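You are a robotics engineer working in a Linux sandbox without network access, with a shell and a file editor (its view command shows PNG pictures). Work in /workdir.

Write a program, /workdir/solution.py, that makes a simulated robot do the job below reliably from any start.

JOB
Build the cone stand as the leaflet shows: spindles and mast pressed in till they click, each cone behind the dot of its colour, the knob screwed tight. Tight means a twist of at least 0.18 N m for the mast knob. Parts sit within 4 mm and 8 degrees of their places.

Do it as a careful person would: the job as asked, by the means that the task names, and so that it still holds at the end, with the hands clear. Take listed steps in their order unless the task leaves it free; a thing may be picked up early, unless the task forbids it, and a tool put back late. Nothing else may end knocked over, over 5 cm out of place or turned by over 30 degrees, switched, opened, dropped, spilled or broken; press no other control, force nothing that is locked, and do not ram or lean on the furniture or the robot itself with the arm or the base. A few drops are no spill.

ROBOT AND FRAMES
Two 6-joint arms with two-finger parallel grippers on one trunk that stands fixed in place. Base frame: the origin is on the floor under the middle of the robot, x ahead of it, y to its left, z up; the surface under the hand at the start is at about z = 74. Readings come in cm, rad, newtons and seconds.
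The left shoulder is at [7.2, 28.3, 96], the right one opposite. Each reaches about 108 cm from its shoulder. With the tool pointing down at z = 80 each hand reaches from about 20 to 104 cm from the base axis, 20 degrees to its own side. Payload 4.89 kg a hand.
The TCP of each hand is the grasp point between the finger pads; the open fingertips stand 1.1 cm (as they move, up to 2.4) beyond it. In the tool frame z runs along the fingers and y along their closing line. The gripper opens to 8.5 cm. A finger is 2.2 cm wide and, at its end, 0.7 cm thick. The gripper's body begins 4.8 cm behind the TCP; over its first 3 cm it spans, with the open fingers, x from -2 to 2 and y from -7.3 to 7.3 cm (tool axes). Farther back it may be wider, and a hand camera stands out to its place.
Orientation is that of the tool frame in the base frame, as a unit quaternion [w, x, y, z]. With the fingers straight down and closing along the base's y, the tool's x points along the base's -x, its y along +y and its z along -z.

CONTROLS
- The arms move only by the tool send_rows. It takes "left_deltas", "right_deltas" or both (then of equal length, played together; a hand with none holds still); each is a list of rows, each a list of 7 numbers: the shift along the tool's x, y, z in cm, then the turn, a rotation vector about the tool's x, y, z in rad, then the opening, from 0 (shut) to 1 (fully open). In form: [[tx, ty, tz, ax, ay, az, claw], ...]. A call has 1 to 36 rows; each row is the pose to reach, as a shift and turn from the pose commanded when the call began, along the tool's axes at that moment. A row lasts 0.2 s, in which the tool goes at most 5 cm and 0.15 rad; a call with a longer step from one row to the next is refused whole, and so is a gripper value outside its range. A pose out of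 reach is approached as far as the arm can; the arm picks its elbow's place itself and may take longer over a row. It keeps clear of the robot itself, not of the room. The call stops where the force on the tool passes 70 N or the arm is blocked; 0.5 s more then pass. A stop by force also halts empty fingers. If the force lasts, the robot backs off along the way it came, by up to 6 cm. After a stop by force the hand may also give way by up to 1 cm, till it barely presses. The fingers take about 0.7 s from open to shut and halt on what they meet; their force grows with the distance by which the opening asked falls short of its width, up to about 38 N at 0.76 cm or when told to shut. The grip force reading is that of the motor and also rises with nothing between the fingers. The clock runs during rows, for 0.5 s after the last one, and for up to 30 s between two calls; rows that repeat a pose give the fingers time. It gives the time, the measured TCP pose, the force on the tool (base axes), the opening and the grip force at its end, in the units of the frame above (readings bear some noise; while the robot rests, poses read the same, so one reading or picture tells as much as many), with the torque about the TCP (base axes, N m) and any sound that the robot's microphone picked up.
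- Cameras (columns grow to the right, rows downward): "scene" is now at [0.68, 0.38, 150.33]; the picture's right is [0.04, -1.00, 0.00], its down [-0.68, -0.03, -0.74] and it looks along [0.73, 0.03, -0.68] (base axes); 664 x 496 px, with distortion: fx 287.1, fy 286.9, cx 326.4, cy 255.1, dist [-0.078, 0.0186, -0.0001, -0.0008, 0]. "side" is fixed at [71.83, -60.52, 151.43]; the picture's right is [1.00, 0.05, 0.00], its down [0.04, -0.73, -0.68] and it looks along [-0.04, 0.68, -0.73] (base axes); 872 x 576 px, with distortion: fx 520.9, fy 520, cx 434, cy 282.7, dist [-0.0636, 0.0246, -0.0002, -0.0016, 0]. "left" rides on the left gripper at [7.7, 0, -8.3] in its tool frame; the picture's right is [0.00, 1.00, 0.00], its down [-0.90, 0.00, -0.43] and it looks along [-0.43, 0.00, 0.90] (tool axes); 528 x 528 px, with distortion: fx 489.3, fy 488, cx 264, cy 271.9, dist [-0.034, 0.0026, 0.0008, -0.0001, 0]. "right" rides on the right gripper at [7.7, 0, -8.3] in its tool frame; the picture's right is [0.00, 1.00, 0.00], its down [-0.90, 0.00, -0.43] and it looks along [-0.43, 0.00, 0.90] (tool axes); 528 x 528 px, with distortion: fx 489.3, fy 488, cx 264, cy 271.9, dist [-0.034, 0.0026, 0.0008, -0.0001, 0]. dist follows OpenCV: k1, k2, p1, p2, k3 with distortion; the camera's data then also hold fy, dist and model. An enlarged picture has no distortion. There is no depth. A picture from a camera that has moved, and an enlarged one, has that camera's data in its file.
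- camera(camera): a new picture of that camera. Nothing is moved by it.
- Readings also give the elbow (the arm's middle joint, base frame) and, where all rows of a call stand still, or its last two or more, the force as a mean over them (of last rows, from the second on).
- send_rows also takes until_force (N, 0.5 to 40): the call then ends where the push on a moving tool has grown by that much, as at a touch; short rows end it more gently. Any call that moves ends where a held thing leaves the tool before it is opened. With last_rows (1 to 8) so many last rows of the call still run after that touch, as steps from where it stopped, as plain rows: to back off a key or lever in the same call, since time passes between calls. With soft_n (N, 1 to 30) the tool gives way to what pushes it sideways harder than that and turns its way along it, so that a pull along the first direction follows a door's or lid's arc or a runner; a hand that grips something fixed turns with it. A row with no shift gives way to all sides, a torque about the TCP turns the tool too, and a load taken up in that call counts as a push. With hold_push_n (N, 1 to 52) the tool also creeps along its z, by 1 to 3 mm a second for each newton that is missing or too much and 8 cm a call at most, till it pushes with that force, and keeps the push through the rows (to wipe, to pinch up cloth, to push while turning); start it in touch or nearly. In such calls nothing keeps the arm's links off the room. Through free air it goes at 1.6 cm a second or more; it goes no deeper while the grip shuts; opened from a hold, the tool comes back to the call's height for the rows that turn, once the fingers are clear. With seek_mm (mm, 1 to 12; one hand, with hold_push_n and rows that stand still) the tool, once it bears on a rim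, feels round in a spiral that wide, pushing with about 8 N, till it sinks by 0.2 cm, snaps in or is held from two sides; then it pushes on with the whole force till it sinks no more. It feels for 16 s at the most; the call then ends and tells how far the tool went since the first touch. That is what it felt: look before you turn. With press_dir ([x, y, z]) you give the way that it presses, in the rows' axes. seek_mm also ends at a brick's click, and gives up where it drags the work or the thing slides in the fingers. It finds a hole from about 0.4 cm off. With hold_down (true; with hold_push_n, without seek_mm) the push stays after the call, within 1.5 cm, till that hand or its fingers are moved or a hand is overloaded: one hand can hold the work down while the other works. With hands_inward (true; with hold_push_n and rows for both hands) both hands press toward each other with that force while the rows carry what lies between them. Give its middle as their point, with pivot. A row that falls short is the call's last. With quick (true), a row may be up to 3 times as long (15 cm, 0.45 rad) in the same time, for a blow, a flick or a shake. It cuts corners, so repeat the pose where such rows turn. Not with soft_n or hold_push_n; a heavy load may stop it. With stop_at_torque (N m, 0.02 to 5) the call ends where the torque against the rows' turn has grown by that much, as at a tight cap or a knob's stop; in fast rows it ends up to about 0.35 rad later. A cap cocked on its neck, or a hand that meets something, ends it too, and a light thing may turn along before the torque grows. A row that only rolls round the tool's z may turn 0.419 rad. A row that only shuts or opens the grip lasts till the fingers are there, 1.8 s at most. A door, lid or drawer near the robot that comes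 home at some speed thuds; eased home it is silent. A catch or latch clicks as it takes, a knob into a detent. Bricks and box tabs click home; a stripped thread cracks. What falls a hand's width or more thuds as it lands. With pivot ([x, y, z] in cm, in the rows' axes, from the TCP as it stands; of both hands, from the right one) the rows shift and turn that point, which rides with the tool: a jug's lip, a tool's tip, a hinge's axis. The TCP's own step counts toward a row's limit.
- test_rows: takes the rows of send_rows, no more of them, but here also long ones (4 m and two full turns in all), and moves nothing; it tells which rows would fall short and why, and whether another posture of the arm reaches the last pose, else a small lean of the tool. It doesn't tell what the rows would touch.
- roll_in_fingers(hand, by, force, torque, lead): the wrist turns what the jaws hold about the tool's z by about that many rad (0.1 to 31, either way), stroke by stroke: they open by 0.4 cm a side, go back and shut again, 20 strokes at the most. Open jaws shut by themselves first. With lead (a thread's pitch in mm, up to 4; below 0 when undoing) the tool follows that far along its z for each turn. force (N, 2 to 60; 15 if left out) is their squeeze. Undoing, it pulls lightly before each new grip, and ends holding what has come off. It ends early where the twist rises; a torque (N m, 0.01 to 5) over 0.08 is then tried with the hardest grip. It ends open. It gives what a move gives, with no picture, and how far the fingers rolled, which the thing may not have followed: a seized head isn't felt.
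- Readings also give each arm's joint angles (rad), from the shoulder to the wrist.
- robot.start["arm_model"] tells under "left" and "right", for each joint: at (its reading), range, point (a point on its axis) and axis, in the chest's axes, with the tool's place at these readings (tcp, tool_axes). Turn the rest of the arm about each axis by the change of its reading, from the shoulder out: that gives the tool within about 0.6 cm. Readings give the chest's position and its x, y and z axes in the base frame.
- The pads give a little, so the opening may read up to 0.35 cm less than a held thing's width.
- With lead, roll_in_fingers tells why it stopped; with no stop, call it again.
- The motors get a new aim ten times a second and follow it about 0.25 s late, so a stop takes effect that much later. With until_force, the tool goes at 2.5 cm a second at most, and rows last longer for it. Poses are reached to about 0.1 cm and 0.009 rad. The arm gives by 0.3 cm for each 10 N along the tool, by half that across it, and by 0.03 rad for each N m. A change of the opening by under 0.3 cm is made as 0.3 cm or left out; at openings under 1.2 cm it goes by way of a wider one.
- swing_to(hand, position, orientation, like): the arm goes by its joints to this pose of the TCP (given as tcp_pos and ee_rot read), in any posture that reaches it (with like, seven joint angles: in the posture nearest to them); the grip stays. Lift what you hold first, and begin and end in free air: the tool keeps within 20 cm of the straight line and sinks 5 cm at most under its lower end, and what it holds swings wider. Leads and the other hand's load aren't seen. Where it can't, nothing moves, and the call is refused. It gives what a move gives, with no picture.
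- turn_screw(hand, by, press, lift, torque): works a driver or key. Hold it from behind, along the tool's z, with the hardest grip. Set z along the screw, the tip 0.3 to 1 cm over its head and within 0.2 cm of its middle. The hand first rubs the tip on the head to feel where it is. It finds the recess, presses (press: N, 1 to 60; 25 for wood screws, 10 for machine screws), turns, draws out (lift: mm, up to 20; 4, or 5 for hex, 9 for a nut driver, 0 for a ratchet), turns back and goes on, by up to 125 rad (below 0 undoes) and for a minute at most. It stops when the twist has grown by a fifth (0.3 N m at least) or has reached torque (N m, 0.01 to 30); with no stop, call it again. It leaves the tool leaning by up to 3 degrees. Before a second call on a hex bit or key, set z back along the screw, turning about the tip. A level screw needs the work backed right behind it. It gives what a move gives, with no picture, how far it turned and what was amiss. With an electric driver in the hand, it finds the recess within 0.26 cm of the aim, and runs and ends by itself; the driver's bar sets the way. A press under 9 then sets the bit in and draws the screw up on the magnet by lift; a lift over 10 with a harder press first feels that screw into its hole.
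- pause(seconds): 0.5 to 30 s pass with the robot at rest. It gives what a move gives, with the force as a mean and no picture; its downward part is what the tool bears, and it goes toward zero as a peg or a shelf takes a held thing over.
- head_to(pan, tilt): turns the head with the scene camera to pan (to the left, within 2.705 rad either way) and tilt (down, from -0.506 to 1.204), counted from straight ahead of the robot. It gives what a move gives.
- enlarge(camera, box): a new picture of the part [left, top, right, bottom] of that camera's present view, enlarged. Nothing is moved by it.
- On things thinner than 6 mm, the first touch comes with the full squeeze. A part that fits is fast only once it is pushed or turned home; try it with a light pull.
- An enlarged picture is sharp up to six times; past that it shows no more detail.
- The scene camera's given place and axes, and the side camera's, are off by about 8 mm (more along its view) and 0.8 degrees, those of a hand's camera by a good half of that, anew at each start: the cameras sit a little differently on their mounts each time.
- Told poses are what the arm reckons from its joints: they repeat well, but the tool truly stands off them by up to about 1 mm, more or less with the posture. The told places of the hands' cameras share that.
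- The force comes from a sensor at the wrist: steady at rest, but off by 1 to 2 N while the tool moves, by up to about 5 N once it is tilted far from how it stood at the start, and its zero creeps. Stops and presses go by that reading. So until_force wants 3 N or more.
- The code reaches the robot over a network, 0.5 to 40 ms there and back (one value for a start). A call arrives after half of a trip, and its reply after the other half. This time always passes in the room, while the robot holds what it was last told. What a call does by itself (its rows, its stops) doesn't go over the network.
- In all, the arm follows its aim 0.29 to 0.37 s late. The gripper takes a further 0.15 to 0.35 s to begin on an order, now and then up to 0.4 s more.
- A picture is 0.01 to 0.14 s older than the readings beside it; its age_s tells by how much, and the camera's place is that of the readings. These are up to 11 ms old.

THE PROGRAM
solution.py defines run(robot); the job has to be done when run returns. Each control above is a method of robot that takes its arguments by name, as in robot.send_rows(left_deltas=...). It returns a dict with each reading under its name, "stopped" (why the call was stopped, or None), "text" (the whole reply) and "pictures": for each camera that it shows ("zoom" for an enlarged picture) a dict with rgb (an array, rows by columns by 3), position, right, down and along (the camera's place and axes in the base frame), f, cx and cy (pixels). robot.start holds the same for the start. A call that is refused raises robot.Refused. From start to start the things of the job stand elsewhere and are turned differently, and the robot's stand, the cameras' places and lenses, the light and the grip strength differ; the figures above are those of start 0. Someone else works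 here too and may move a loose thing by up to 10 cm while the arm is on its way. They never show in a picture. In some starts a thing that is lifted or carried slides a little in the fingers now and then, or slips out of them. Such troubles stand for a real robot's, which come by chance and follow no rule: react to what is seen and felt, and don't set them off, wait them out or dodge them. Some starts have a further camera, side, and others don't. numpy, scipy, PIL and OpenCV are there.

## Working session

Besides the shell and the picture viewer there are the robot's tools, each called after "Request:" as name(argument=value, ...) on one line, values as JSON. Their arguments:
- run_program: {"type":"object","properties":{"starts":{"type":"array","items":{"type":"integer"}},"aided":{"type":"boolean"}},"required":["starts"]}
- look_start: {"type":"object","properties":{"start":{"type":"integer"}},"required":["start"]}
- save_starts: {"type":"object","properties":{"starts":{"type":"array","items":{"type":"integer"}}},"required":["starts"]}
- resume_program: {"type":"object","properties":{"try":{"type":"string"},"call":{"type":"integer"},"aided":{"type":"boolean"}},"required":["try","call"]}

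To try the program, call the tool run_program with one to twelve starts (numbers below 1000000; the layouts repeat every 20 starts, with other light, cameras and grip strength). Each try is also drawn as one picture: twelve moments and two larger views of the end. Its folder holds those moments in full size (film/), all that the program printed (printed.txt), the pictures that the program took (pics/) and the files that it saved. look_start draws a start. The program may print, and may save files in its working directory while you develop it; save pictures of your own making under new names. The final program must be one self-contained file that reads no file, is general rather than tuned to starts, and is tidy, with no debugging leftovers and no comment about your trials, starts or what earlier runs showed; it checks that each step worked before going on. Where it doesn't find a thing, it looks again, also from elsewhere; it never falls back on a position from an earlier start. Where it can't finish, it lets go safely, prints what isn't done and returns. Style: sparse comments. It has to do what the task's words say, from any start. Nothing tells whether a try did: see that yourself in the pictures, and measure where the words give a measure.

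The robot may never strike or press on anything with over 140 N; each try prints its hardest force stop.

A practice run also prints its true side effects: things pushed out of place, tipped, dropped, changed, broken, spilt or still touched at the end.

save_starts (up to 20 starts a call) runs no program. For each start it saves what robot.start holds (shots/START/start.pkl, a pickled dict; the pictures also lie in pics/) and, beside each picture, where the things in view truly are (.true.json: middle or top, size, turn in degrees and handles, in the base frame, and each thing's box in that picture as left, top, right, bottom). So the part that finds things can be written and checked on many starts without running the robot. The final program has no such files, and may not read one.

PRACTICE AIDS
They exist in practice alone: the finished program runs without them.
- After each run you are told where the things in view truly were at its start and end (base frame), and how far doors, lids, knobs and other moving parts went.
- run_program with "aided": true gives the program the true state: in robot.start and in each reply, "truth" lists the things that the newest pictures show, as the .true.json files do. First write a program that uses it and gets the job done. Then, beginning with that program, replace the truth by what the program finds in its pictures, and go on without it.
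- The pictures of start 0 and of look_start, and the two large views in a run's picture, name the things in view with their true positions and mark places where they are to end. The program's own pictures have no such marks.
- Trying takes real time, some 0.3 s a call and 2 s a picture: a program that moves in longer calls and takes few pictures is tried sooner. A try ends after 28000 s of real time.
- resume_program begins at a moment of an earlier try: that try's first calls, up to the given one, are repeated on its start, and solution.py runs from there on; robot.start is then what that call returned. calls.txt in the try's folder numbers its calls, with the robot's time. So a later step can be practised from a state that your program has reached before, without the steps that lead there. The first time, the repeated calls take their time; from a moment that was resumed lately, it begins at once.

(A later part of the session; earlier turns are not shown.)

```bash
cd /workdir && cat src/g_builder.py
```

```text
# The job

SURVEY = (48, -30), (68, -30), (68, 30), (48, 30), (48, 0), (66, 0)
WIDE_SURVEY = (58, 48), (76, 16), (58, 14), (36, 20), (36, -20), (58, -14), (76, -16), (58, -52)
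HUNT = list(itertools.product((56, 82), (-50, -25, 0, 25, 50), [0]))
CALIBRATION = (0, 0, -0.35), (-1.2, 0, -0.1), (0, 0.35, 0), (1.2, 0, -0.1), (0, -0.35, 0)
TIGHT, KNOB_PUSH, THREAD_PITCH, THREAD_TURNS = 0.24, 5.5, 0.1, 6


class Builder:
    def __init__(self, robot):
        self.hands, self.scene = [Hand(robot, side) for side in ('left', 'right')], Scene()
        self.high = self.hands[0].home.p[2]

    # Looking round

    def park(self, but=None):
        for hand in self.hands:
            if hand is not but and norm(hand.pose.p - hand.home.p) > 1:
                hand.rise(self.high - 7)
                hand.go(hand.home)

    def overview(self, hand, x, y, yaw=0):
        self.park(but=hand)
        hand.rise(self.high - 7)
        hand.opening = hand.opening if hand.load else FULL_OPENING
        hand.go(Pose([x, y, self.high + 6 * bool(hand.load)], spin(yaw) @ DOWN))
        return hand.look()

    def look_from_two_sides(self, point, hand=None, steeply=False):
        hand = hand or max(self.hands, key=lambda h: h.spare_reach(Pose(point, DOWN)) + 10 * (h.pose.p[0] > 45))
        back, aside, yaw = (-1, 0, 1.1) if steeply else (8, 9, 0.6)
        return [self.overview(hand, point[0] - back, point[1] + aside * side, -yaw * side) for side in (1, -1)]

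    def calibrate(self, hand):
        """Finds how the camera sits on the hand from several views of the base, and gives those views."""
        self.park(but=hand)
        start, views = self.scene.base, []
        middle = start.place(BASE_MARKS.mean(0))
        heading = spin(hand.joints(Pose(middle, DOWN))[3])
        for yaw, aside, ahead in CALIBRATION:
            axes = heading @ turn([aside, ahead, 0]) @ spin(yaw) @ DOWN @ MOUNT.R
            pose = Pose(middle, axes) @ Pose(-35 * UP) @ MOUNT.inverse()
            hand.go(pose.at_height(max(pose.p[2], start.p[2] + 24.5)))
            views.append(hand.look())

        def unpack(x):
            return MOUNT @ Pose(x[:3], turn(x[3:6])), Pose(start.p + x[6:9], spin(x[9]) @ start.R)

        def errors(x):
            mount, base = unpack(x)
            misses = [view.project(base.place(BASE_MARKS), view.tool @ mount) - pixels for view, pixels in marks]
            return np.r_[np.ravel(misses), x[:3] / 3, x[3:6] / 0.03]

        base = start
        for shifts in square_grid(1, 1), [0], [0]:
            marks = []
            for view in views:
                best = max((fit(BASE, base.shifted(shift), [view], [1, 1, 1, 0.01, 0.01, 0.02],
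                                widths=WIDE, seen=0.6) for shift in shifts), key=lambda s: s.match)
                if best.match > 0.48:
                    marks.append((view, view.project(best.pose.place(BASE_MARKS))))
            if len(marks) < 4:
                return []
            result = least_squares(errors, np.zeros(10), loss='soft_l1', f_scale=0.5)
            hand.mount, base = unpack(result.x)
        self.scene.set_base(base)
        return views if np.std(result.fun) < 0.5 else []

    def survey(self):
        """Maps the table, calibrates both cameras, finds the parts, and gives its views."""
        for hand in self.hands:
            hand.rise(self.high)
        views = [self.overview(self.hands[y < 0], x, y) for x, y in SURVEY]
        fresh, close_views, waiting = views[::-1], [], list(self.hands)
        for spot in WIDE_SURVEY:
            if self.scene.find_base(fresh, TABLE_MIDDLE, 60):
                while waiting and (new := self.calibrate(waiting[0])):
                    close_views, waiting = close_views + new, waiting[1:]
            if not waiting:
                self.scene.take_stock(views, close_views)
                return views, close_views
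            fresh = [self.overview(self.hands[y < 0], x, y) for x, y in (SURVEY[-1], spot)]
            views += fresh
        raise GiveUp('the base was not found')

    def hunt(self, part):
        """Looks for a part, first where it was last seen, then over the whole table; the second time from higher up."""
        scene, again, near = self.scene, part.hunts > 0, TABLE_MIDDLE if part.last_seen is None else part.last_seen
        part.hunts += 1
        for spot in [near, *sorted(np.array(HUNT, float), key=lambda spot: norm(spot - near))]:
            views = self.look_from_two_sides(spot, steeply=again)
            scene.table.add(views)
            if spot is near:
                scene.review(views)
            if scene.look_for(part.kind, views, spot, thoroughly=again or spot is near):
                return

    def uncover(self, part):
        """Clears away a part that has been knocked out of place and may hide this one. Tells whether there was any."""
        for other in self.scene.loose():
            spot = other.middle
            if other.disturbed and self.move_aside(other, self.ways_to_take(other)):
                part.lose(spot)
                return True
        return False

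    def refind_base(self, hand=None):
        for steeply in False, True:
            views = self.look_from_two_sides(self.scene.base.p, hand, steeply)
            for view in views:
                if self.scene.find_base([view], self.scene.base.p, 16, view.hand.carried(view.tool)):
                    return
        raise GiveUp('the base was not found')

    # Moving parts

    def travel(self, hand, goal):
        """Goes to goal over the top of all that is in the way."""
        self.park(but=hand)
        relief, jaws, start = self.scene.relief(), fingers(hand.opening, hand.opening), hand.pose

        def body(tool):
            return np.vstack([hand.body(tool, jaws), *(pose.place(shape.skin) for shape, pose in hand.carried(tool))])

        z = self.scene.table.z + 11.5 + max(pose.p[2] - body(pose)[:, 2].min() for pose in (start, goal))
        while True:
            up, over = (hand.within_reach(pose.at_height(max(z, pose.p[2]))) for pose in (start, goal))
            if z > self.high + 8 or all(relief.clearance(body(pose), 1.5) > 1.2 for pose in [up, *hand.path(up, over)]):
                break
            z += 1.5
        hand.rise(up.p[2])
        hand.go(over)
        if over.p[2] > goal.p[2] + 1:
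            hand.go(goal)

    def ways_to_take(self, part):
        relief = self.scene.relief_round(part)
        return (part.upright and ways_to_take(self.hands, part, part.kind.grips(upright=True), relief)
                or ways_to_take(self.hands, part, part.kind.grips(upright=False), relief))

    def take(self, part, hand, grip, turned):
        scene, kind = self.scene, part.kind
        part.pose = part.pose @ turned

        def above(height):
            tool = part.pose @ grip.pose
            tips = tool.place(fingers(grip.width, grip.opening).skin)[:, 2].min()
            return hand.within_reach(tool.raised(height - tips))

        hand.opening = grip.opening
        part.tried_grips.append(part.pose @ grip.pose)
        self.travel(hand, above(max(part.span[1] + 5, scene.table.z + 11.5)))
        views = [hand.look()]
        scene.examine(part, views)
        hand.settle(hand.within_reach((part.pose @ grip.pose).at_height(hand.pose.p[2])), within=0.3)
        hand.lower(above(part.span[1] + 0.8).p[2], force=7, gently=0)
        scene.examine(part, [*views, hand.look()])

        tool = part.pose @ grip.pose
        cost, lift = rate(hand, kind, part.pose, grip, tool, scene.relief_round(part), 0.15)
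        if cost == np.inf:
            raise Trouble(f'there is no room to grip the {kind.name}')
        hand.settle(tool.at_height(hand.pose.p[2]))
        if hand.lower(tool.p[2] + lift) > 0.3:
            raise Trouble(f'the fingers met something beside the {kind.name}')
        if kind.squeeze:
            hand.squeeze(kind.squeeze)
        else:
            hand.set_opening(0.)
        if not grip.fits(hand.width):
            raise Trouble(f'the {kind.name} is not between the fingers')

        # The flat fingers centre the part and square it to their faces.
        seen = hand.pose.inverse() @ part.pose
        R = pitch(rotvec(seen.R @ grip.pose.R)[1]) @ grip.pose.R.T
        hand.load, hand.grip, hand.hold = part, grip, Pose(seen.place(grip.point) * [1, 0, 1] - R @ grip.point, R)
        part.lose(part.middle)

    def check_hold(self, hand, view):
        """Makes sure that the part is still held, and follows it where it has slid in the fingers."""
        kind, held = hand.load.kind, view.tool @ hand.hold
        best = follow_slide(kind.held, held, view.tool.place((fingertip(hand.width) - hand.grip.depth) * UP), view)
        if hand.width < 0.3 or (kind is PAD and tint(kind.shape, best.pose, view) < 0.5):
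            hand.load.lose(held.p)
            hand.load = None
            raise Trouble(f'the {kind.name} is no longer held')
        if best.match > 0.25:
            hand.hold = view.tool.inverse() @ best.pose

    def carry(self, hand, goals, hover, screwing=False):
        """Brings the held part above the best of the goals and gives that goal's number."""
        kind, relief = hand.load.kind, self.scene.relief(self.scene.seated_on(goals[0]))
        cost, best = best_release(hand, kind, hand.grip, hand.hold, goals, relief, screwing)
        if cost == np.inf:
            raise Trouble(f'the {kind.name} cannot be put in as it is held')
        self.travel(hand, (goals[best] @ hand.hold.inverse()).raised(hover))
        return best

    def let_go(self, hand):
        part = hand.load
        part.pose, hand.load = hand.pose @ hand.hold, None
        hand.set_opening(hand.grip.opening)
        hand.rise(max(hand.pose.p[2] + 3, part.span[1] + 5.5))

    def set_down(self, hand, goals):
        goal = goals[self.carry(hand, goals, 4)]
        self.check_hold(hand, hand.look())
        tool = goal @ hand.hold.inverse()
        hand.go(tool.raised(3))
        hand.lower(tool.p[2] - 0.3, force=4, gently=1.2)
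        self.let_go(hand)

    def move_aside(self, part, ways):
        """Puts the part on the bare mat, standing if that can be done. Tells whether there was a way."""
        relief = self.scene.relief([part])
        for goals in self.scene.resting_places(part.kind) if ways else ():
            if way := best_way(ways, part.kind, goals, relief):
                self.take(part, *way)
                self.set_down(way[0], goals)
                return True
        return False

    def make_room(self, part):
        """Has a part that the fingers cannot get at looked for anew; if it is still there, moves a neighbour."""
        scene = self.scene
        for other in sorted(scene.loose(), key=lambda other: norm((other.middle - part.middle) * FLAT)):
            near = other is not part and norm((other.middle - part.middle) * FLAT) < 9 + part.shape.radius
            if near and scene.doubts(part.middle) and self.move_aside(other, self.ways_to_take(other)):
                return
        scene.doubt(part)

    def recover(self):
        """Gets both hands empty and clear after a step has gone wrong."""
        for hand in self.hands:
            if norm(hand.pose.p - hand.home.p) < 1 and not hand.load:
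                continue
            with contextlib.suppress(Trouble):
                if hand.load:
                    hand.send(np.zeros((3, 6)))
                    self.check_hold(hand, hand.look())
                    kind, relief = hand.load.kind, self.scene.relief()
                    for goals in self.scene.resting_places(kind):
                        if best_release(hand, kind, hand.grip, hand.hold, goals, relief)[0] < np.inf:
                            self.set_down(hand, goals)
                            break
            with contextlib.suppress(Trouble):
                if hand.load:
                    part, hand.load = hand.load, None
                    part.lose((hand.pose @ hand.hold).p)
                    if hand.width > 0.3:
                        hand.lower(self.scene.table.z + 3, force=4)
                hand.set_opening(max(hand.opening, min(hand.width + 1.5, FULL_OPENING)))
                hand.rise(min(hand.pose.p[2] + 10, self.high))

    # Putting together

    def insert(self, hand, goal, attempt):
        """Lowers the held part onto its seat, feeling for the way in where it catches. Tells whether it went in."""
        kind, tool = hand.load.kind, goal @ hand.hold.inverse()
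        z = tool.p[2]
        lift = rate(hand, kind, goal, hand.grip, tool, self.scene.relief(self.scene.seated_on(goal)), 0.4)[1]
        hand.sounds.clear()
        hand.settle(tool.raised(kind.entry + 0.8), hand.hold.p)
        if kind is KNOB:
            return self.start_thread(hand, z, attempt)
        if hand.lower(z + kind.entry - 0.6, gently=2) < 0.3:
            hand.lower(z + lift - 0.2)
        for reach in (5, 9) if kind is not PAD else ():
            if hand.pose.p[2] - z > (0.7 if kind.clicks else 0.4) and hand.width > 0.3 and not hand.clicked:
                hand.press(8, rows=2, seek_mm=reach)
                hand.lower(z - 0.2)
        entered = hand.pose.p[2] - z < kind.entry - (0.5 if kind.clicks else 1.2) and hand.width > 0.3
        if not (kind.clicks and entered):
            return entered or hand.clicked
        for force in (15, 21) if kind is MAST or attempt else (16,):
            if not hand.clicked:
                hand.press(force)
        return hand.clicked or kind is MAST or attempt > 1 or hand.is_fast()

    def push_home(self, part):
        """Presses on a part's top, round the spindle or mast that it is on. Gives the hand that did it."""
        kind = part.kind
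        ways = ways_to_take(self.hands, part, kind.pushes(), self.scene.relief_round(part))
        if not ways:
            raise Trouble(f'the {kind.name} cannot be pushed home')
        _, hand, push, turned = ways[0]
        tool = part.pose @ turned @ push.pose
        hand.opening = push.opening
        self.travel(hand, hand.within_reach(tool.raised(kind.entry + 1.5)))
        hand.settle(tool.raised(kind.entry + 1.5))
        hand.lower(tool.p[2] - 0.1, force=8, gently=1.5)
        if kind.clicks or kind is KNOB:
            hand.press(32)
        hand.rise(hand.pose.p[2] + kind.entry + 2)
        hand.set_opening(kind.width + 2.5)
        return hand

    def sits(self, hand, part, seat):
        part.pose, view = self.scene.base @ seat, hand.look()
        goal = self.scene.track_base(view) @ seat
        sighting = fit(part.shape, goal, [view], slack(part.kind, goal, 0.1, 0.25), self.scene.bodies(but=[part]))
        off = sighting.pose.place(part.shape.middle) - goal.place(part.shape.middle)
        return sighting.match > 0.3 and norm(off * FLAT) < 0.35 and abs(off[2]) < 0.35

    def finish(self, part, seat, hand=None):
        """Sees that the part sits in its place. It is pushed home unless the given hand finds it there."""
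        part.pose = self.scene.base @ seat
        if not (hand and self.sits(hand, part, seat)) and not self.sits(self.push_home(part), part, seat):
            part.lose(part.middle)
            raise Trouble(f'the {part.kind.name} does not sit in its place')
        part.seat = seat
        self.scene.set_base(self.scene.base)

    def start_thread(self, hand, z, attempt):
        """Sets the knob on the stud and gives it a first turn. Tells whether the thread has taken it."""
        hand.lower(z + 0.3, force=4, gently=2)
        if attempt:
            hand.press(KNOB_PUSH, rows=2, seek_mm=3)
        hand.press(KNOB_PUSH - 1, rows=3)
        axis = hand.hold.place(hand.grip.point) * FLAT
        angles = np.arange(0.14, max(hand.roll(hand.pose) + ROLL_LIMIT, 0.2), 0.14)[:36]
        hand.send([np.r_[axis - spin(a) @ axis, 0, 0, a] for a in angles], hold_push_n=KNOB_PUSH - 1)
        return hand.width > 0.3 and (attempt > 2 or hand.is_fast())

    def regrip(self, hand, point):
        """Lets go of the knob, winds the wrist back and grips again at point. Gives how far the knob drew the hand."""
        hand.set_opening(KNOB.width + 1.2)
        hand.send([(0, 0, -0.3, 0, 0, 0)])
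        hand.roll_by(hand.roll(hand.pose) - ROLL_LIMIT)
        hand.settle(Pose(point, turn(swing(hand.pose.axis, -UP)) @ hand.pose.R))
        hand.set_opening(0.)
        if not hand.grip.fits(hand.width):
            raise Trouble('the knob is not on the mast')
        closing = hand.pose.R[:, 1]
        return (hand.pose.p - point) @ closing * closing

    def tighten(self, hand):
        """Turns in small steps till the knob is tight, the wrist ends or the fingers slide. Gives turn and twist."""
        zero = hand.read('torque')[2]
        hand.press(KNOB_PUSH, rows=3, hold_down=True)
        zero, height = (zero + hand.read('torque')[2]) / 2, hand.pose.p[2]
        turned, twist, twists = 0, 0, [0] * 4
        while twist < TIGHT and hand.roll(hand.pose) > 0.3 - ROLL_LIMIT and hand.pose.p[2] > height - 0.3:
            angle = np.clip(1.2 * (TIGHT - twists[-1]), 0.04, 0.3)
            hand.send([(0, 0, 0, 0, 0, angle)] * 3, hold_push_n=KNOB_PUSH, hold_down=True)
            twists.append(hand.read('torque')[2] - zero)
            turned, twist = turned + angle, max(np.mean(twists[-2:]), np.mean(twists[-4:]) + 0.025)
        return turned, twist

    def screw(self, hand, goal, to_go):
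        """Runs the knob down stroke by stroke, by an angle of about to_go, and tightens it.

        The hand presses throughout, since the twist alone would spring the mast from its catch."""
        part, hand.load, twist = hand.load, None, 0
        centre = ((hand.pose @ hand.hold).p + goal.p) / 2 * FLAT + (goal @ hand.grip.pose).raised(0.15).p * UP
        part.lose(goal.p)
        while twist < TIGHT:
            if to_go < -45:
                raise Trouble('the knob does not tighten')
            centre += self.regrip(hand, centre + max(to_go, 0) / (2 * np.pi) * THREAD_PITCH * UP)
            turned = min(hand.roll(hand.pose) + ROLL_LIMIT, to_go - 4)
            if turned > 1.5:
                hand.roll_by(turned, hold_push_n=KNOB_PUSH)
            else:
                turned, twist = self.tighten(hand)
            to_go -= max(turned, 2 * (twist < TIGHT))
        hand.set_opening(hand.grip.opening)
        hand.rise(hand.pose.p[2] + 6)

    def bring_in(self, hand, seats):
        """Carries the held part to the handiest of these like seats and inserts it. Gives that seat and its pose."""
        scene, kind, refound = self.scene, hand.load.kind, False
        for attempt in range(5):
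            seat = seats[self.carry(hand, [scene.base @ seat for seat in seats], kind.entry + 2, kind is KNOB)]
            view = hand.look()
            self.check_hold(hand, view)
            try:
                goal = scene.track_base(view, hand.carried(view.tool)) @ seat
            except BaseMoved:  # Or out of sight of a leaning hand, if it has just been found.
                goal, refound = scene.base @ seat, not refound
                if refound:
                    self.refind_base(hand)
                    continue
            if self.insert(hand, goal, attempt):
                return seat, goal
        raise Trouble(f'the {kind.name} does not go in')

    def put_in(self, part, seat, ways):
        """Takes the part and fits it. Tells whether there was a way to."""
        scene, kind, screwing = self.scene, part.kind, part.kind is KNOB
        seats = [seat @ turned for turned in kind.alike]
        off = (scene.base @ seat).local(part.pose.p)
        in_place = part.upright and norm(off * FLAT) < 0.5 and not kind.clicks
        if in_place and not screwing:
            self.finish(part, seat)
            return True
        goals = [scene.base @ turned for turned in seats]
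        way = best_way(ways, kind, goals, scene.relief([part, *scene.seated_on(goals[0])]), screwing)
        if way is None:
            return False
        hand, goal = way[0], scene.base @ seat
        self.take(part, *way)
        if not in_place:
            seat, goal = self.bring_in(hand, seats)
        if screwing:
            self.screw(hand, goal, 0 if in_place else 2 * np.pi * THREAD_TURNS - 5)
            sound = 'pop' not in hand.sounds[-1:]
        else:
            sound = hand.clicked or not kind.clicks
            self.let_go(hand)
        self.finish(part, seat, hand if sound and angle_between(hand.pose.axis, -UP) < 0.55 else None)
        return True

    def advance(self, places):
        """Does one thing toward filling these places: finds a part, fits one, or makes one easier to take."""
        scene = self.scene
        for part in scene.parts:
            if part.pose is None and part.hunts == 0:
                return self.hunt(part)
        blocked = []
        for kind, seat in places:
            for part in sorted(scene.loose(kind), key=lambda part: norm(part.middle - scene.base.place(seat.p))):
                if part not in blocked:
                    ways = self.ways_to_take(part)
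                    direct = [way for way in ways if way[2].on_axis and (part.upright or kind.clicks)]
                    if self.put_in(part, seat, direct) or self.move_aside(part, ways):
                        return
                    blocked.append(part)
        if blocked:
            return self.make_room(blocked[0])
        part = min((part for kind, _ in places for part in scene.missing(kind)), key=lambda part: part.hunts)
        if not self.uncover(part) and part.hunts > 1:
            raise GiveUp(f'the {part.kind.name} was not found')
        self.hunt(part)

    def fill(self, places):
        for _ in range(16 + 4 * len(places)):
            places = [(kind, seat) for kind, seat in places
                      if all(part.kind is not kind for part in self.scene.seated_on(self.scene.base @ seat))]
            if not places:
                return
            try:
                self.advance(places)
            except GiveUp:
                raise
            except Trouble as trouble:
                self.recover()
                if isinstance(trouble, BaseMoved):
                    self.refind_base()
        raise GiveUp(f'the {places[0][0].name} would not go into its place')

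    def dot_colours(self, views):
        dots = self.scene.base.place(BASE_MARKS[3:6])
        votes = {colour: sum(sample(view.mask(colour), view.project(dots)) for view in views) for colour in CONE_COLOURS}
        return max(itertools.permutations(CONE_COLOURS), key=lambda order: sum(votes[c][k] for k, c in enumerate(order)))

    def build(self):
        views, close_views = self.survey()
        cones = [CONES[colour] for colour in self.dot_colours(close_views)]
        for part in self.scene.parts:
            if part.pose is None:
                self.hunt(part)
        self.scene.note_supports()
        self.scene.first_views = views + close_views
        for kinds, z in ([SPINDLE] * 3, 0.4), ([PAD] * 3, PLATE), ([HOLDER] * 3, PLATE + 0.6), (cones, PLATE + 0.6):
            self.fill([(kind, Pose((*hole, z))) for kind, hole in zip(kinds, HOLES)])
        for kind, z in (MAST, 0), (GUIDE, SHOULDER), (KNOB, SHOULDER + GUIDE.length):
            self.fill([(kind, Pose((*SOCKET, PLATE + z), spin(-np.pi / 2)))])


def run(robot):
    builder = Builder(robot)
    try:
        builder.build()
    except Trouble as trouble:
        left = ', '.join(part.kind.name for part in builder.scene.parts if part.seat is None)
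        print(f'Not finished: {trouble}. Not in place: {left}.')
        builder.recover()
    with contextlib.suppress(Trouble):
        builder.park()
```

```bash
cd /workdir && cat src/e_table.py src/f_scene.py
```

```text
# Obstacles and grips

CELL, CORNER, CELLS = 0.25, np.array([20., -85.]), np.array([420, 680])
THIN_TRAY, THICK_TRAY = 0.85, 1.7


def cells(points):
    index = np.clip(np.rint((points[..., :2] - CORNER) / CELL).astype(int), 0, CELLS - 1)
    return index[..., 0], index[..., 1]


def disc(radius):
    return cv2.getStructuringElement(cv2.MORPH_ELLIPSE, (2 * round(radius / CELL) + 1,) * 2)


class Table:
    """Where the mat is bare, where something flat lies on it, and where the leaflet rises."""

    def __init__(self, views, base):
        self.z = base.p[2]
        self.points = np.dstack([np.moveaxis(np.indices(CELLS), 0, -1) * CELL + CORNER, np.full(CELLS, self.z)])
        self.seen, self.mat, self.white = np.zeros((3, *CELLS))
        self.under_base = BASE.contains(base.local(self.points), 0.8)
        self.thickness, self.covered, self.top = np.full(CELLS, THICK_TRAY), None, None
        self.add(views)

        paper = self.covered & (self.white > 0.5 * self.seen) & ~BASE.contains(base.local(self.points), 1.5)
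        paper = cv2.morphologyEx(cv2.morphologyEx(np.uint8(paper), cv2.MORPH_OPEN, disc(0.5)), cv2.MORPH_CLOSE, disc(2))
        labels = ndimage.label(paper)[0]
        paper = (labels > 0) & (np.bincount(labels.ravel())[labels] * CELL ** 2 > 120)
        behind = np.maximum.accumulate(paper, 0).cumsum(0) * CELL
        self.leaflet = np.where(behind > 0, np.minimum(1 + 1.8 * behind, 27), 0)

    def add(self, views):
        for view in views:
            pixels = view.project(self.points)
            shown = view.framed(pixels) & (sample(view.past_fingers(), pixels) > 0.5)
            smooth = cv2.medianBlur(np.uint8(view.mask('mat')), 7)
            self.seen += shown
            self.mat += shown & (sample(smooth, pixels) > 0)
            self.white += shown & (sample(view.mask('white'), pixels) > 0.5)
        covered = np.uint8((self.mat <= np.minimum(0.15 * self.seen, 1)) & ~self.under_base)
        covered = cv2.morphologyEx(covered, cv2.MORPH_CLOSE, disc(0.25))
        self.covered = (covered & cv2.dilate(cv2.morphologyEx(covered, cv2.MORPH_OPEN, disc(2)), disc(1))) > 0
        bare = cv2.morphologyEx(np.uint8(self.mat > 0.5 * self.seen), cv2.MORPH_OPEN, disc(1.5))
        self.top = cv2.dilate(cv2.fillConvexPoly(bare, cv2.convexHull(cv2.findNonZero(bare)), 1), disc(2))

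    @property
    def barred(self):
        """Above 0 where no part can be: behind the leaflet's foot and off the table."""
        return np.where(self.top, self.leaflet, np.inf)

    def mark_thin(self, spots):
        """Takes what lies round these spots for the thin tray."""
        for spot in spots:
            self.thickness[norm((self.points - spot) * FLAT) < 12] = THIN_TRAY

    def heights(self, floor=0.):
        """Flat things count as high as a tray, unless a part that rests on one at height floor shows them lower."""
        flat = np.minimum(self.thickness, floor - self.z) if floor > self.z + 0.4 else self.thickness
        return np.float32(self.z + np.maximum(self.covered * flat, self.leaflet))


class Relief:
    """The height of all that is in the way, widened by a few margins."""
    MARGINS = 0, 0.25, 0.75, 1.5, 2.75

    def __init__(self, heights, bodies):
        for shape, pose in bodies:
            skin = pose.place(shape.skin)
            np.maximum.at(heights, cells(skin), skin[:, 2])
        self.layers = np.dstack([cv2.dilate(heights, disc(margin)) for margin in self.MARGINS])

    def depth(self, points):
        return (self.layers[cells(points)] - points[:, 2:]).max(0)

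    def gaps(self, points, margin):
        return points[:, 2] - self.layers[(*cells(points), self.MARGINS.index(margin))]

    def clearance(self, points, margin):
        return self.gaps(points, margin).min()


def rate(hand, kind, pose, grip, tool, relief, extra_play=0.):
    """The cost of gripping or letting go of a part at this pose, and the lift that keeps the fingers off the ground."""
    lean = angle_between(tool.axis, -UP)
    if lean > 1.3 or abs(tool.R[2, 1]) > 0.3 or hand.headroom(tool) < 2:
        return np.inf, 0
    spare, roll = hand.spare_reach(tool.raised(max(kind.entry, 4) + 1.5)), abs(hand.roll(tool))
    if spare < 0.7 or roll > ROLL_LIMIT - 0.3 * lean:
        return np.inf, 0
    depth = relief.depth(hand.body(tool, fingers(grip.width, grip.opening)))
    lift = max(0, depth[0] + 0.1)
    overlap = grip.depth * np.cos(lean) + 1.1 * np.sin(lean) + 0.15 * kind.width - 0.45
    if lift > (kind.play if pose.axis[2] > 0.9 else max(overlap, kind.play)) + extra_play:
        return np.inf, 0
    crowding = np.clip(depth[1:] - lift, 0, 0.5) @ [16, 8, 3, 0.8]
    strain = 0.25 * max(0, 3 - spare) + 0.01 * norm(tool.p - hand.shoulder) + 0.15 * roll
    return crowding + 2 * lift + 5 * lean + 20 * abs(tool.R[2, 1]) + strain, lift


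def ways_to_take(hands, part, grips, relief):
    """The grips that have room, the best first: each as its cost, the hand, the grip and the part's turn."""
    ways, poses = [], [part.pose @ turned for turned in part.kind.alike]
    for hand, grip in itertools.product(hands, grips):
        costs = []
        for pose in poses:
            tool = pose @ grip.pose
            tried = sum(norm(tool.p - old.p) < 1.5 and abs(tool.R[:, 1] @ old.R[:, 1]) > 0.85 for old in part.tried_grips)
            costs.append(rate(hand, part.kind, pose, grip, tool, relief, 0.08)[0] + 3 * tried)
        lever = norm((part.pose.place(grip.point) - part.middle) * FLAT)
        foot_unseen = angle_between(unit((grip.pose @ MOUNT).inverse().p), UP) > 0.42
        cost = min(costs) + 0.4 * lever + 3.5 * (grip.opening - grip.width < 1.5) + 2 * foot_unseen
        if cost < np.inf:
            ways.append((cost, hand, grip, part.kind.alike[int(np.argmin(costs))]))
    return sorted(ways, key=first)


def best_release(hand, kind, grip, hold, goals, relief, screwing=False):
    """The cost of the best of these goals, and its number. Screwing wants an upright tool that is wound back."""
    costs, back = [], hold.inverse()
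    for goal in goals:
        tool = goal @ back
        cost = rate(hand, kind, goal, grip, tool, relief, 0.4)[0]
        if screwing:
            cost += 2 * (ROLL_LIMIT - hand.roll(tool)) if angle_between(tool.axis, -UP) < 0.1 else np.inf
        costs.append(cost)
    return min(costs), int(np.argmin(costs))


def best_way(ways, kind, goals, relief, screwing=False):
    """Of the ways to take a part, the one that also suits one of the goals best, or None."""
    least, best = np.inf, None
    for cost, hand, grip, turned in ways:
        if cost + 0.8 < least:
            cost += best_release(hand, kind, grip, grip.pose.inverse(), goals, relief, screwing)[0]
            if cost < least:
                least, best = cost, (hand, grip, turned)
    return best


# What is where

LIKELY, SURE = 0.29, 0.37


def slack(kind, pose, shift, height, lean=0.001):
    free_to_turn = kind.sides < 24 or abs(pose.axis[2]) < 0.9
    return [shift, shift, height, lean, lean, 0.1 if free_to_turn else 0.001]


def quality(kind, sighting):
    """How surely a sighting is the part. The ends of a lying rod show little, so its sides count too."""
    lying_rod = kind.clicks and sighting.pose.axis[2] < 0.9
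    return (sighting.match + sighting.worst) / 2 - 0.04 if lying_rod else sighting.worst


def measure(kind, guesses, views, others, shift, height, tipped=None, **options):
    """Fits a part to the views, and lets it lean, from the pose tipped if given, where that matches clearly better."""
    sightings = []
    for shape in [kind.shape] + [MAST_IN_STAND] * int(kind is MAST and guesses[0].axis[2] > 0.9):
        best = max((fit(shape, guess, views, slack(kind, guess, shift, height), others, **options) for guess in guesses),
                   key=lambda sighting: sighting.match)
        guess = tipped or best.pose
        leaning = fit(shape, guess, views, slack(kind, guess, shift, height + 0.1, 0.2), others, **options)
        gain = leaning.match + leaning.worst - best.match - best.worst
        sightings.append(leaning if gain > (0.1 if tipped else 0.2) else best)
    return max(sightings, key=lambda sighting: sighting.worst)


def topples(shape, pose, relief):
    skin = pose.place(shape.skin)
    gaps = relief.gaps(skin, 0.75)
    support = skin[gaps < max(gaps.min(), 0) + 0.7] - pose.place(shape.middle)
    return (support @ circle(1, 0, 12).T).max(0).min() < -0.25


class Scene:
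    def __init__(self):
        self.parts = [Part(kind) for kind, count in KIT.items() for _ in range(count)]
        self.base, self.table, self.stands, self.doubtful_spots, self.first_views = None, None, [], [], []

    def loose(self, kind=None):
        return [part for part in self.parts if part.seat is None and part.pose is not None and kind in (None, part.kind)]

    def missing(self, kind):
        return [part for part in self.parts if part.kind is kind and part.pose is None]

    def seated_on(self, pose):
        return [part for part in self.seated() if norm((part.pose.p - pose.p) * FLAT) < 1]

    def bodies(self, but=()):
        placed = [(part.shape, part.pose) for part in self.parts if part.pose is not None and part not in but]
        return [(BASE, self.base), *placed]

    def relief(self, but=(), floor=0.):
        return Relief(self.table.heights(floor), self.bodies(but) + self.stands)

    def relief_round(self, part):
        return self.relief([part, *self.seated_on(part.pose)], part.span[0])

    def set_base(self, pose):
        self.base = Pose(pose.p, turn(swing(pose.axis, UP)) @ pose.R)
        for part in self.seated():
            part.pose = self.base @ part.seat

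    def seated(self, kinds=KIT):
        return [part for part in self.parts if part.seat is not None and part.kind in kinds]

    def stand(self, parts):
        return Group([(BASE, Pose())] + [(part.shape, part.seat) for part in parts])

    def find_base(self, views, centre, radius, others=()):
        stances = [turned.raised(self.table.z if self.table else TABLE_MIDDLE[2]) for turned in turns(72)]
        stand = self.stand(self.seated())
        for view in views:
            sightings = [fit(stand, pose, [view], [0.5, 0.5, 0.7, 0.002, 0.002, 0.05], others, widths=WIDE, seen=0.4)
                         for pose in search(BASE, view, stances, centre, radius)]
            best = max(sightings, key=lambda sighting: sighting.match, default=None)
            if best and best.match > (0.38 if self.seated() else 0.48):
                self.set_base(best.pose)
                return True
        return False

    def track_base(self, view, carried=()):
        """Measures the stand anew, by the parts that have no play, and gives its pose as this view shows it."""
        fixed = self.seated([SPINDLE, MAST, GUIDE])
        stand, others, best = self.stand(fixed), [*self.bodies(but=fixed)[1:], *carried], None
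        for shift in sorted(square_grid(0.6, 0.6), key=norm):
            sighting = fit(stand, self.base.shifted(shift), [view], [0.4, 0.4, 0.1, 0.002, 0.002, 0.02], others,
                           widths=WIDE, seen=0.05)
            best = sighting if best is None or sighting.match > best.match else best
            if best.match > 0.48:
                break
        if best.match < 0.25:
            raise BaseMoved('the base is not where it was')
        self.set_base(best.pose)
        return best.pose

    def doubts(self, point):
        return sum(norm(point - spot) < 1.5 for spot in self.doubtful_spots)

    def doubt(self, part):
        self.doubtful_spots.append(part.middle)
        part.lose(part.middle)

    def has_twin(self, kind, pose, but=None):
        """Whether this is a part that is known already."""
        middle, apart = pose.place(kind.shape.middle), max(1.7, kind.width / 2)
        return any(norm(part.middle - middle) < (apart if part.seat is None else 2.6)
                   for part in self.loose(kind) + self.seated([kind]) if part is not but)

    def could_rest(self, kind, pose, relief):
        """Whether a part would be borne there, without being in another thing."""
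        skin, core = pose.place(kind.shape.skin), pose.place(kind.shape.pieces[0].probes(0))
        inside = np.any([shape.contains(other.local(core), -0.1) for shape, other in self.bodies()], 0)
        return (skin[:, 2].min() > self.table.z - 0.6 and relief.clearance(skin, 0.75) < 2.4 and inside.mean() < 0.3
                and self.table.barred[cells(pose.place(kind.shape.middle))] < 2 and not self.has_twin(kind, pose))

    def grounded(self, kind, pose):
        """Raises a standing part that was measured as sunk into the table or the base."""
        on_base = BASE.contains(self.base.local(pose.at_height(self.table.z + 1).p[None]), 0)[0]
        sunk = self.table.z + on_base * PLATE - pose.place(kind.shape.skin)[:, 2].min()
        return pose.raised(sunk) if abs(pose.axis[2]) > 0.99 and 0 < sunk < 0.6 else pose

    def handicap(self, kind, sighting, views, relief):
        """Counts against a find that one view alone shows, that has misled before, or that would topple.

        Any long edge looks like a lying rod: it counts whether the edge is new, and whether the colour stands out."""
        shape, pose = kind.shape, sighting.pose
        handicap = 0.05 * (len(sighting.matches) < 2) + 0.07 * self.doubts(pose.place(shape.middle))
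        if abs(pose.axis[2]) < 0.99:
            stands_out = sorted(overlap(shape, pose, view) for view in views)[-2]
            handicap += 0.14 * (stands_out < 0.4 and topples(shape, pose, relief))
            if kind.clicks and pose.axis[2] < 0.9:
                old = fit(shape, pose, self.first_views, slack(kind, pose, 0.1, 0.1), widths=(1.5, 0.8), seen=0.5)
                handicap += max(old.match - 0.18, 0) - 0.25 * max(stands_out - 0.3, 0)
        return handicap

    def find(self, kind, views, centre, radius, floors, tilts, more_views=()):
        """Gives poses to the parts of this kind that have none, as far as the pictures show them."""
        missing, shape, others, relief, found = self.missing(kind), kind.shape, self.bodies(), self.relief(), []
        known = [other.place(body.middle) for body, other in others]

        def best_finds(least):
            kept = []
            for score, pose in sorted(found, key=first, reverse=True):
                middle = pose.place(shape.middle)
                if score > least and all(norm(middle - other.place(shape.middle)) > kind.width + 0.5 for other in kept):
                    kept.append(pose)
            return kept[:len(missing)]

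        for floor, tilt, view in itertools.product(floors, tilts, views):
            if len(best_finds(SURE)) == len(missing):
                break
            taken = np.array(known + [pose.place(shape.middle) for pose in best_finds(SURE)])
            stances, look = kind.stances(self.table.z + floor, tilt), MAST_IN_STAND if (kind, tilt) == (MAST, 0) else shape
            for pose in search(look, view, stances, centre, radius, others, self.table.barred):
                if norm(taken - pose.place(shape.middle)).min() < 1.2:
                    continue
                rough = fit(look, pose, [view], slack(kind, pose, 0.7, 1), others, seen=0.4)
                edges = quality(kind, rough)
                if edges < 0.15 or tint(shape, rough.pose, view) < np.clip(0.65 - edges, 0.1, 0.4):
                    continue
                tipped = None if more_views else triangulate(shape, rough.pose, view, views, others)
                fine = measure(kind, [rough.pose], [*views, *more_views], others, 0.7, 1, tipped, widths=WIDE, seen=0.45)
                if self.could_rest(kind, fine.pose, relief):
                    handicap = self.handicap(kind, fine, views, relief) + 0.03 * (tilt > 0)
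                    found.append(((edges + 2 * quality(kind, fine)) / 3 - handicap, fine.pose))
        for part, pose in zip(missing, best_finds(LIKELY)):
            part.pose = self.grounded(kind, pose)
        for part, pose in zip(missing, best_finds(0.2)):
            part.last_seen = pose.place(shape.middle) if part.last_seen is None else part.last_seen

    def look_for(self, kind, views, centre, thoroughly=True):
        """Looks for parts that rest on the table, else for ones that lean or lie higher. Tells whether it found any."""
        lacking = len(self.missing(kind))
        self.find(kind, views, centre, 22, [0.6], [0, *kind.rests])
        if thoroughly and len(self.missing(kind)) == lacking:
            floors = [0.6, CONE_TOP, PLATE + SHOULDER] if kind in (MAST, GUIDE, KNOB) else [0.6, 4]
            self.find(kind, views, centre, 16, floors, [0, *kind.rests, 0.4, 0.8, 1.2, 1.5])
        return len(self.missing(kind)) < lacking

    def take_stock(self, views, close_views):
        self.table = Table(views + close_views, self.base)
        for kind in KIT:
            on_left = kind in (PAD, SPINDLE, HOLDER)
            self.find(kind, views[::-1] if on_left else views, TABLE_MIDDLE, 60, [1.7 if kind is PAD else 0.6],
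                      [0] if kind is MAST else [0, *kind.rests], close_views)

    def note_supports(self):
        """Infers the stands and the trays' heights from the parts on them."""
        for part in self.loose():
            floor = part.span[0] - self.table.z
            if part.kind in STANDS and part.upright and floor > (2 if part.kind is PAD else 0.4):
                self.stands.append((STANDS[part.kind], part.pose))
        self.table.mark_thin([part.middle for part in self.loose() if part.kind not in (PAD, SPINDLE, HOLDER)
                              and abs(part.span[0] - self.table.z - THIN_TRAY) < 0.4])

    def review(self, views):
        """Follows loose parts that these views show to have been moved."""
        for part in self.loose():
            old, kind = part.pose, part.kind
            sighting = fit(part.shape, old, views, slack(kind, old, 0.3, 0.3), self.bodies(but=[part]), seen=0.6)
            if len(sighting.matches) == len(views) and quality(kind, sighting) < 0.2 and not self.missing(kind):
                part.pose = None
                part.disturbed = self.look_for(kind, views, old.p)
                part.pose = part.pose or old

    def examine(self, part, views):
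        """Measures a loose part's pose from close by, as far as the views can show it."""
        kind, shape, old, others = part.kind, part.shape, part.pose, self.bodies(but=[part])
        views = [view for view in views if view.outline(shape, old, others)[2] > 0.25]
        if not views:
            return
        body, fallen = old.place(shape.pieces[0].probes(0).mean(0)), abs(old.axis[2]) < 0.95
        guesses = [old] + (search(shape, views[0], [old], body, 2, count=1) if len(views) == 1 else [])
        if fallen:
            twists = [np.pi * UP] if kind.clicks else np.outer([-0.2, 0.2], unit(np.cross(old.axis, UP)))
            guesses += [guesses[-1].turned(twist, guesses[-1].place(shape.middle)) for twist in twists]
        best = measure(kind, guesses, views, others, 0.3, 0.3, widths=(6, 3, 1.5, 0.8))
        likeness = quality(kind, best) + 0.25 * fallen * overlap(shape, best.pose, views[0])
        off_colour = tint(shape, best.pose, views[0]) < 0.25 and best.match < 0.5
        if likeness < LIKELY - 0.03 or best.matches[-1] < 0.2 or off_colour or self.has_twin(kind, best.pose, but=part):
            self.doubt(part)
            raise Trouble(f'the {kind.name} is not where it was')
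        part.pose = self.grounded(kind, best.pose)
        if old.axis @ part.pose.axis < 0:
            raise Trouble(f'the {kind.name} lies the other way round')

    def resting_places(self, kind):
        """Lists of poses on the bare mat in front of the base: standing if the part can, else lying or leaning."""
        relief = self.relief()
        crowded = cv2.dilate(np.uint8(relief.layers[..., -1] > self.table.z + 0.1), disc(3))
        spots = self.table.points[::16, ::16][crowded[::16, ::16] == 0]
        spots = spots[np.argsort(norm(spots - self.base.p + [22, 0, 0]))][:12:2]
        for tilt in [*kind.rests[:1], 1.1] if kind.clicks else [0, *kind.rests]:
            rests = [heading @ kind.resting(tilt) @ side for heading in turns(12)
                     for side in turns(2 if tilt and kind.sides > 1 else 1)]
            for spot in spots:
                goals = [rest.shifted(spot) for rest in rests]
                if goals := [goal for goal in goals if relief.clearance(goal.place(kind.shape.skin), 1.5) > -0.05]:
                    yield goals
```

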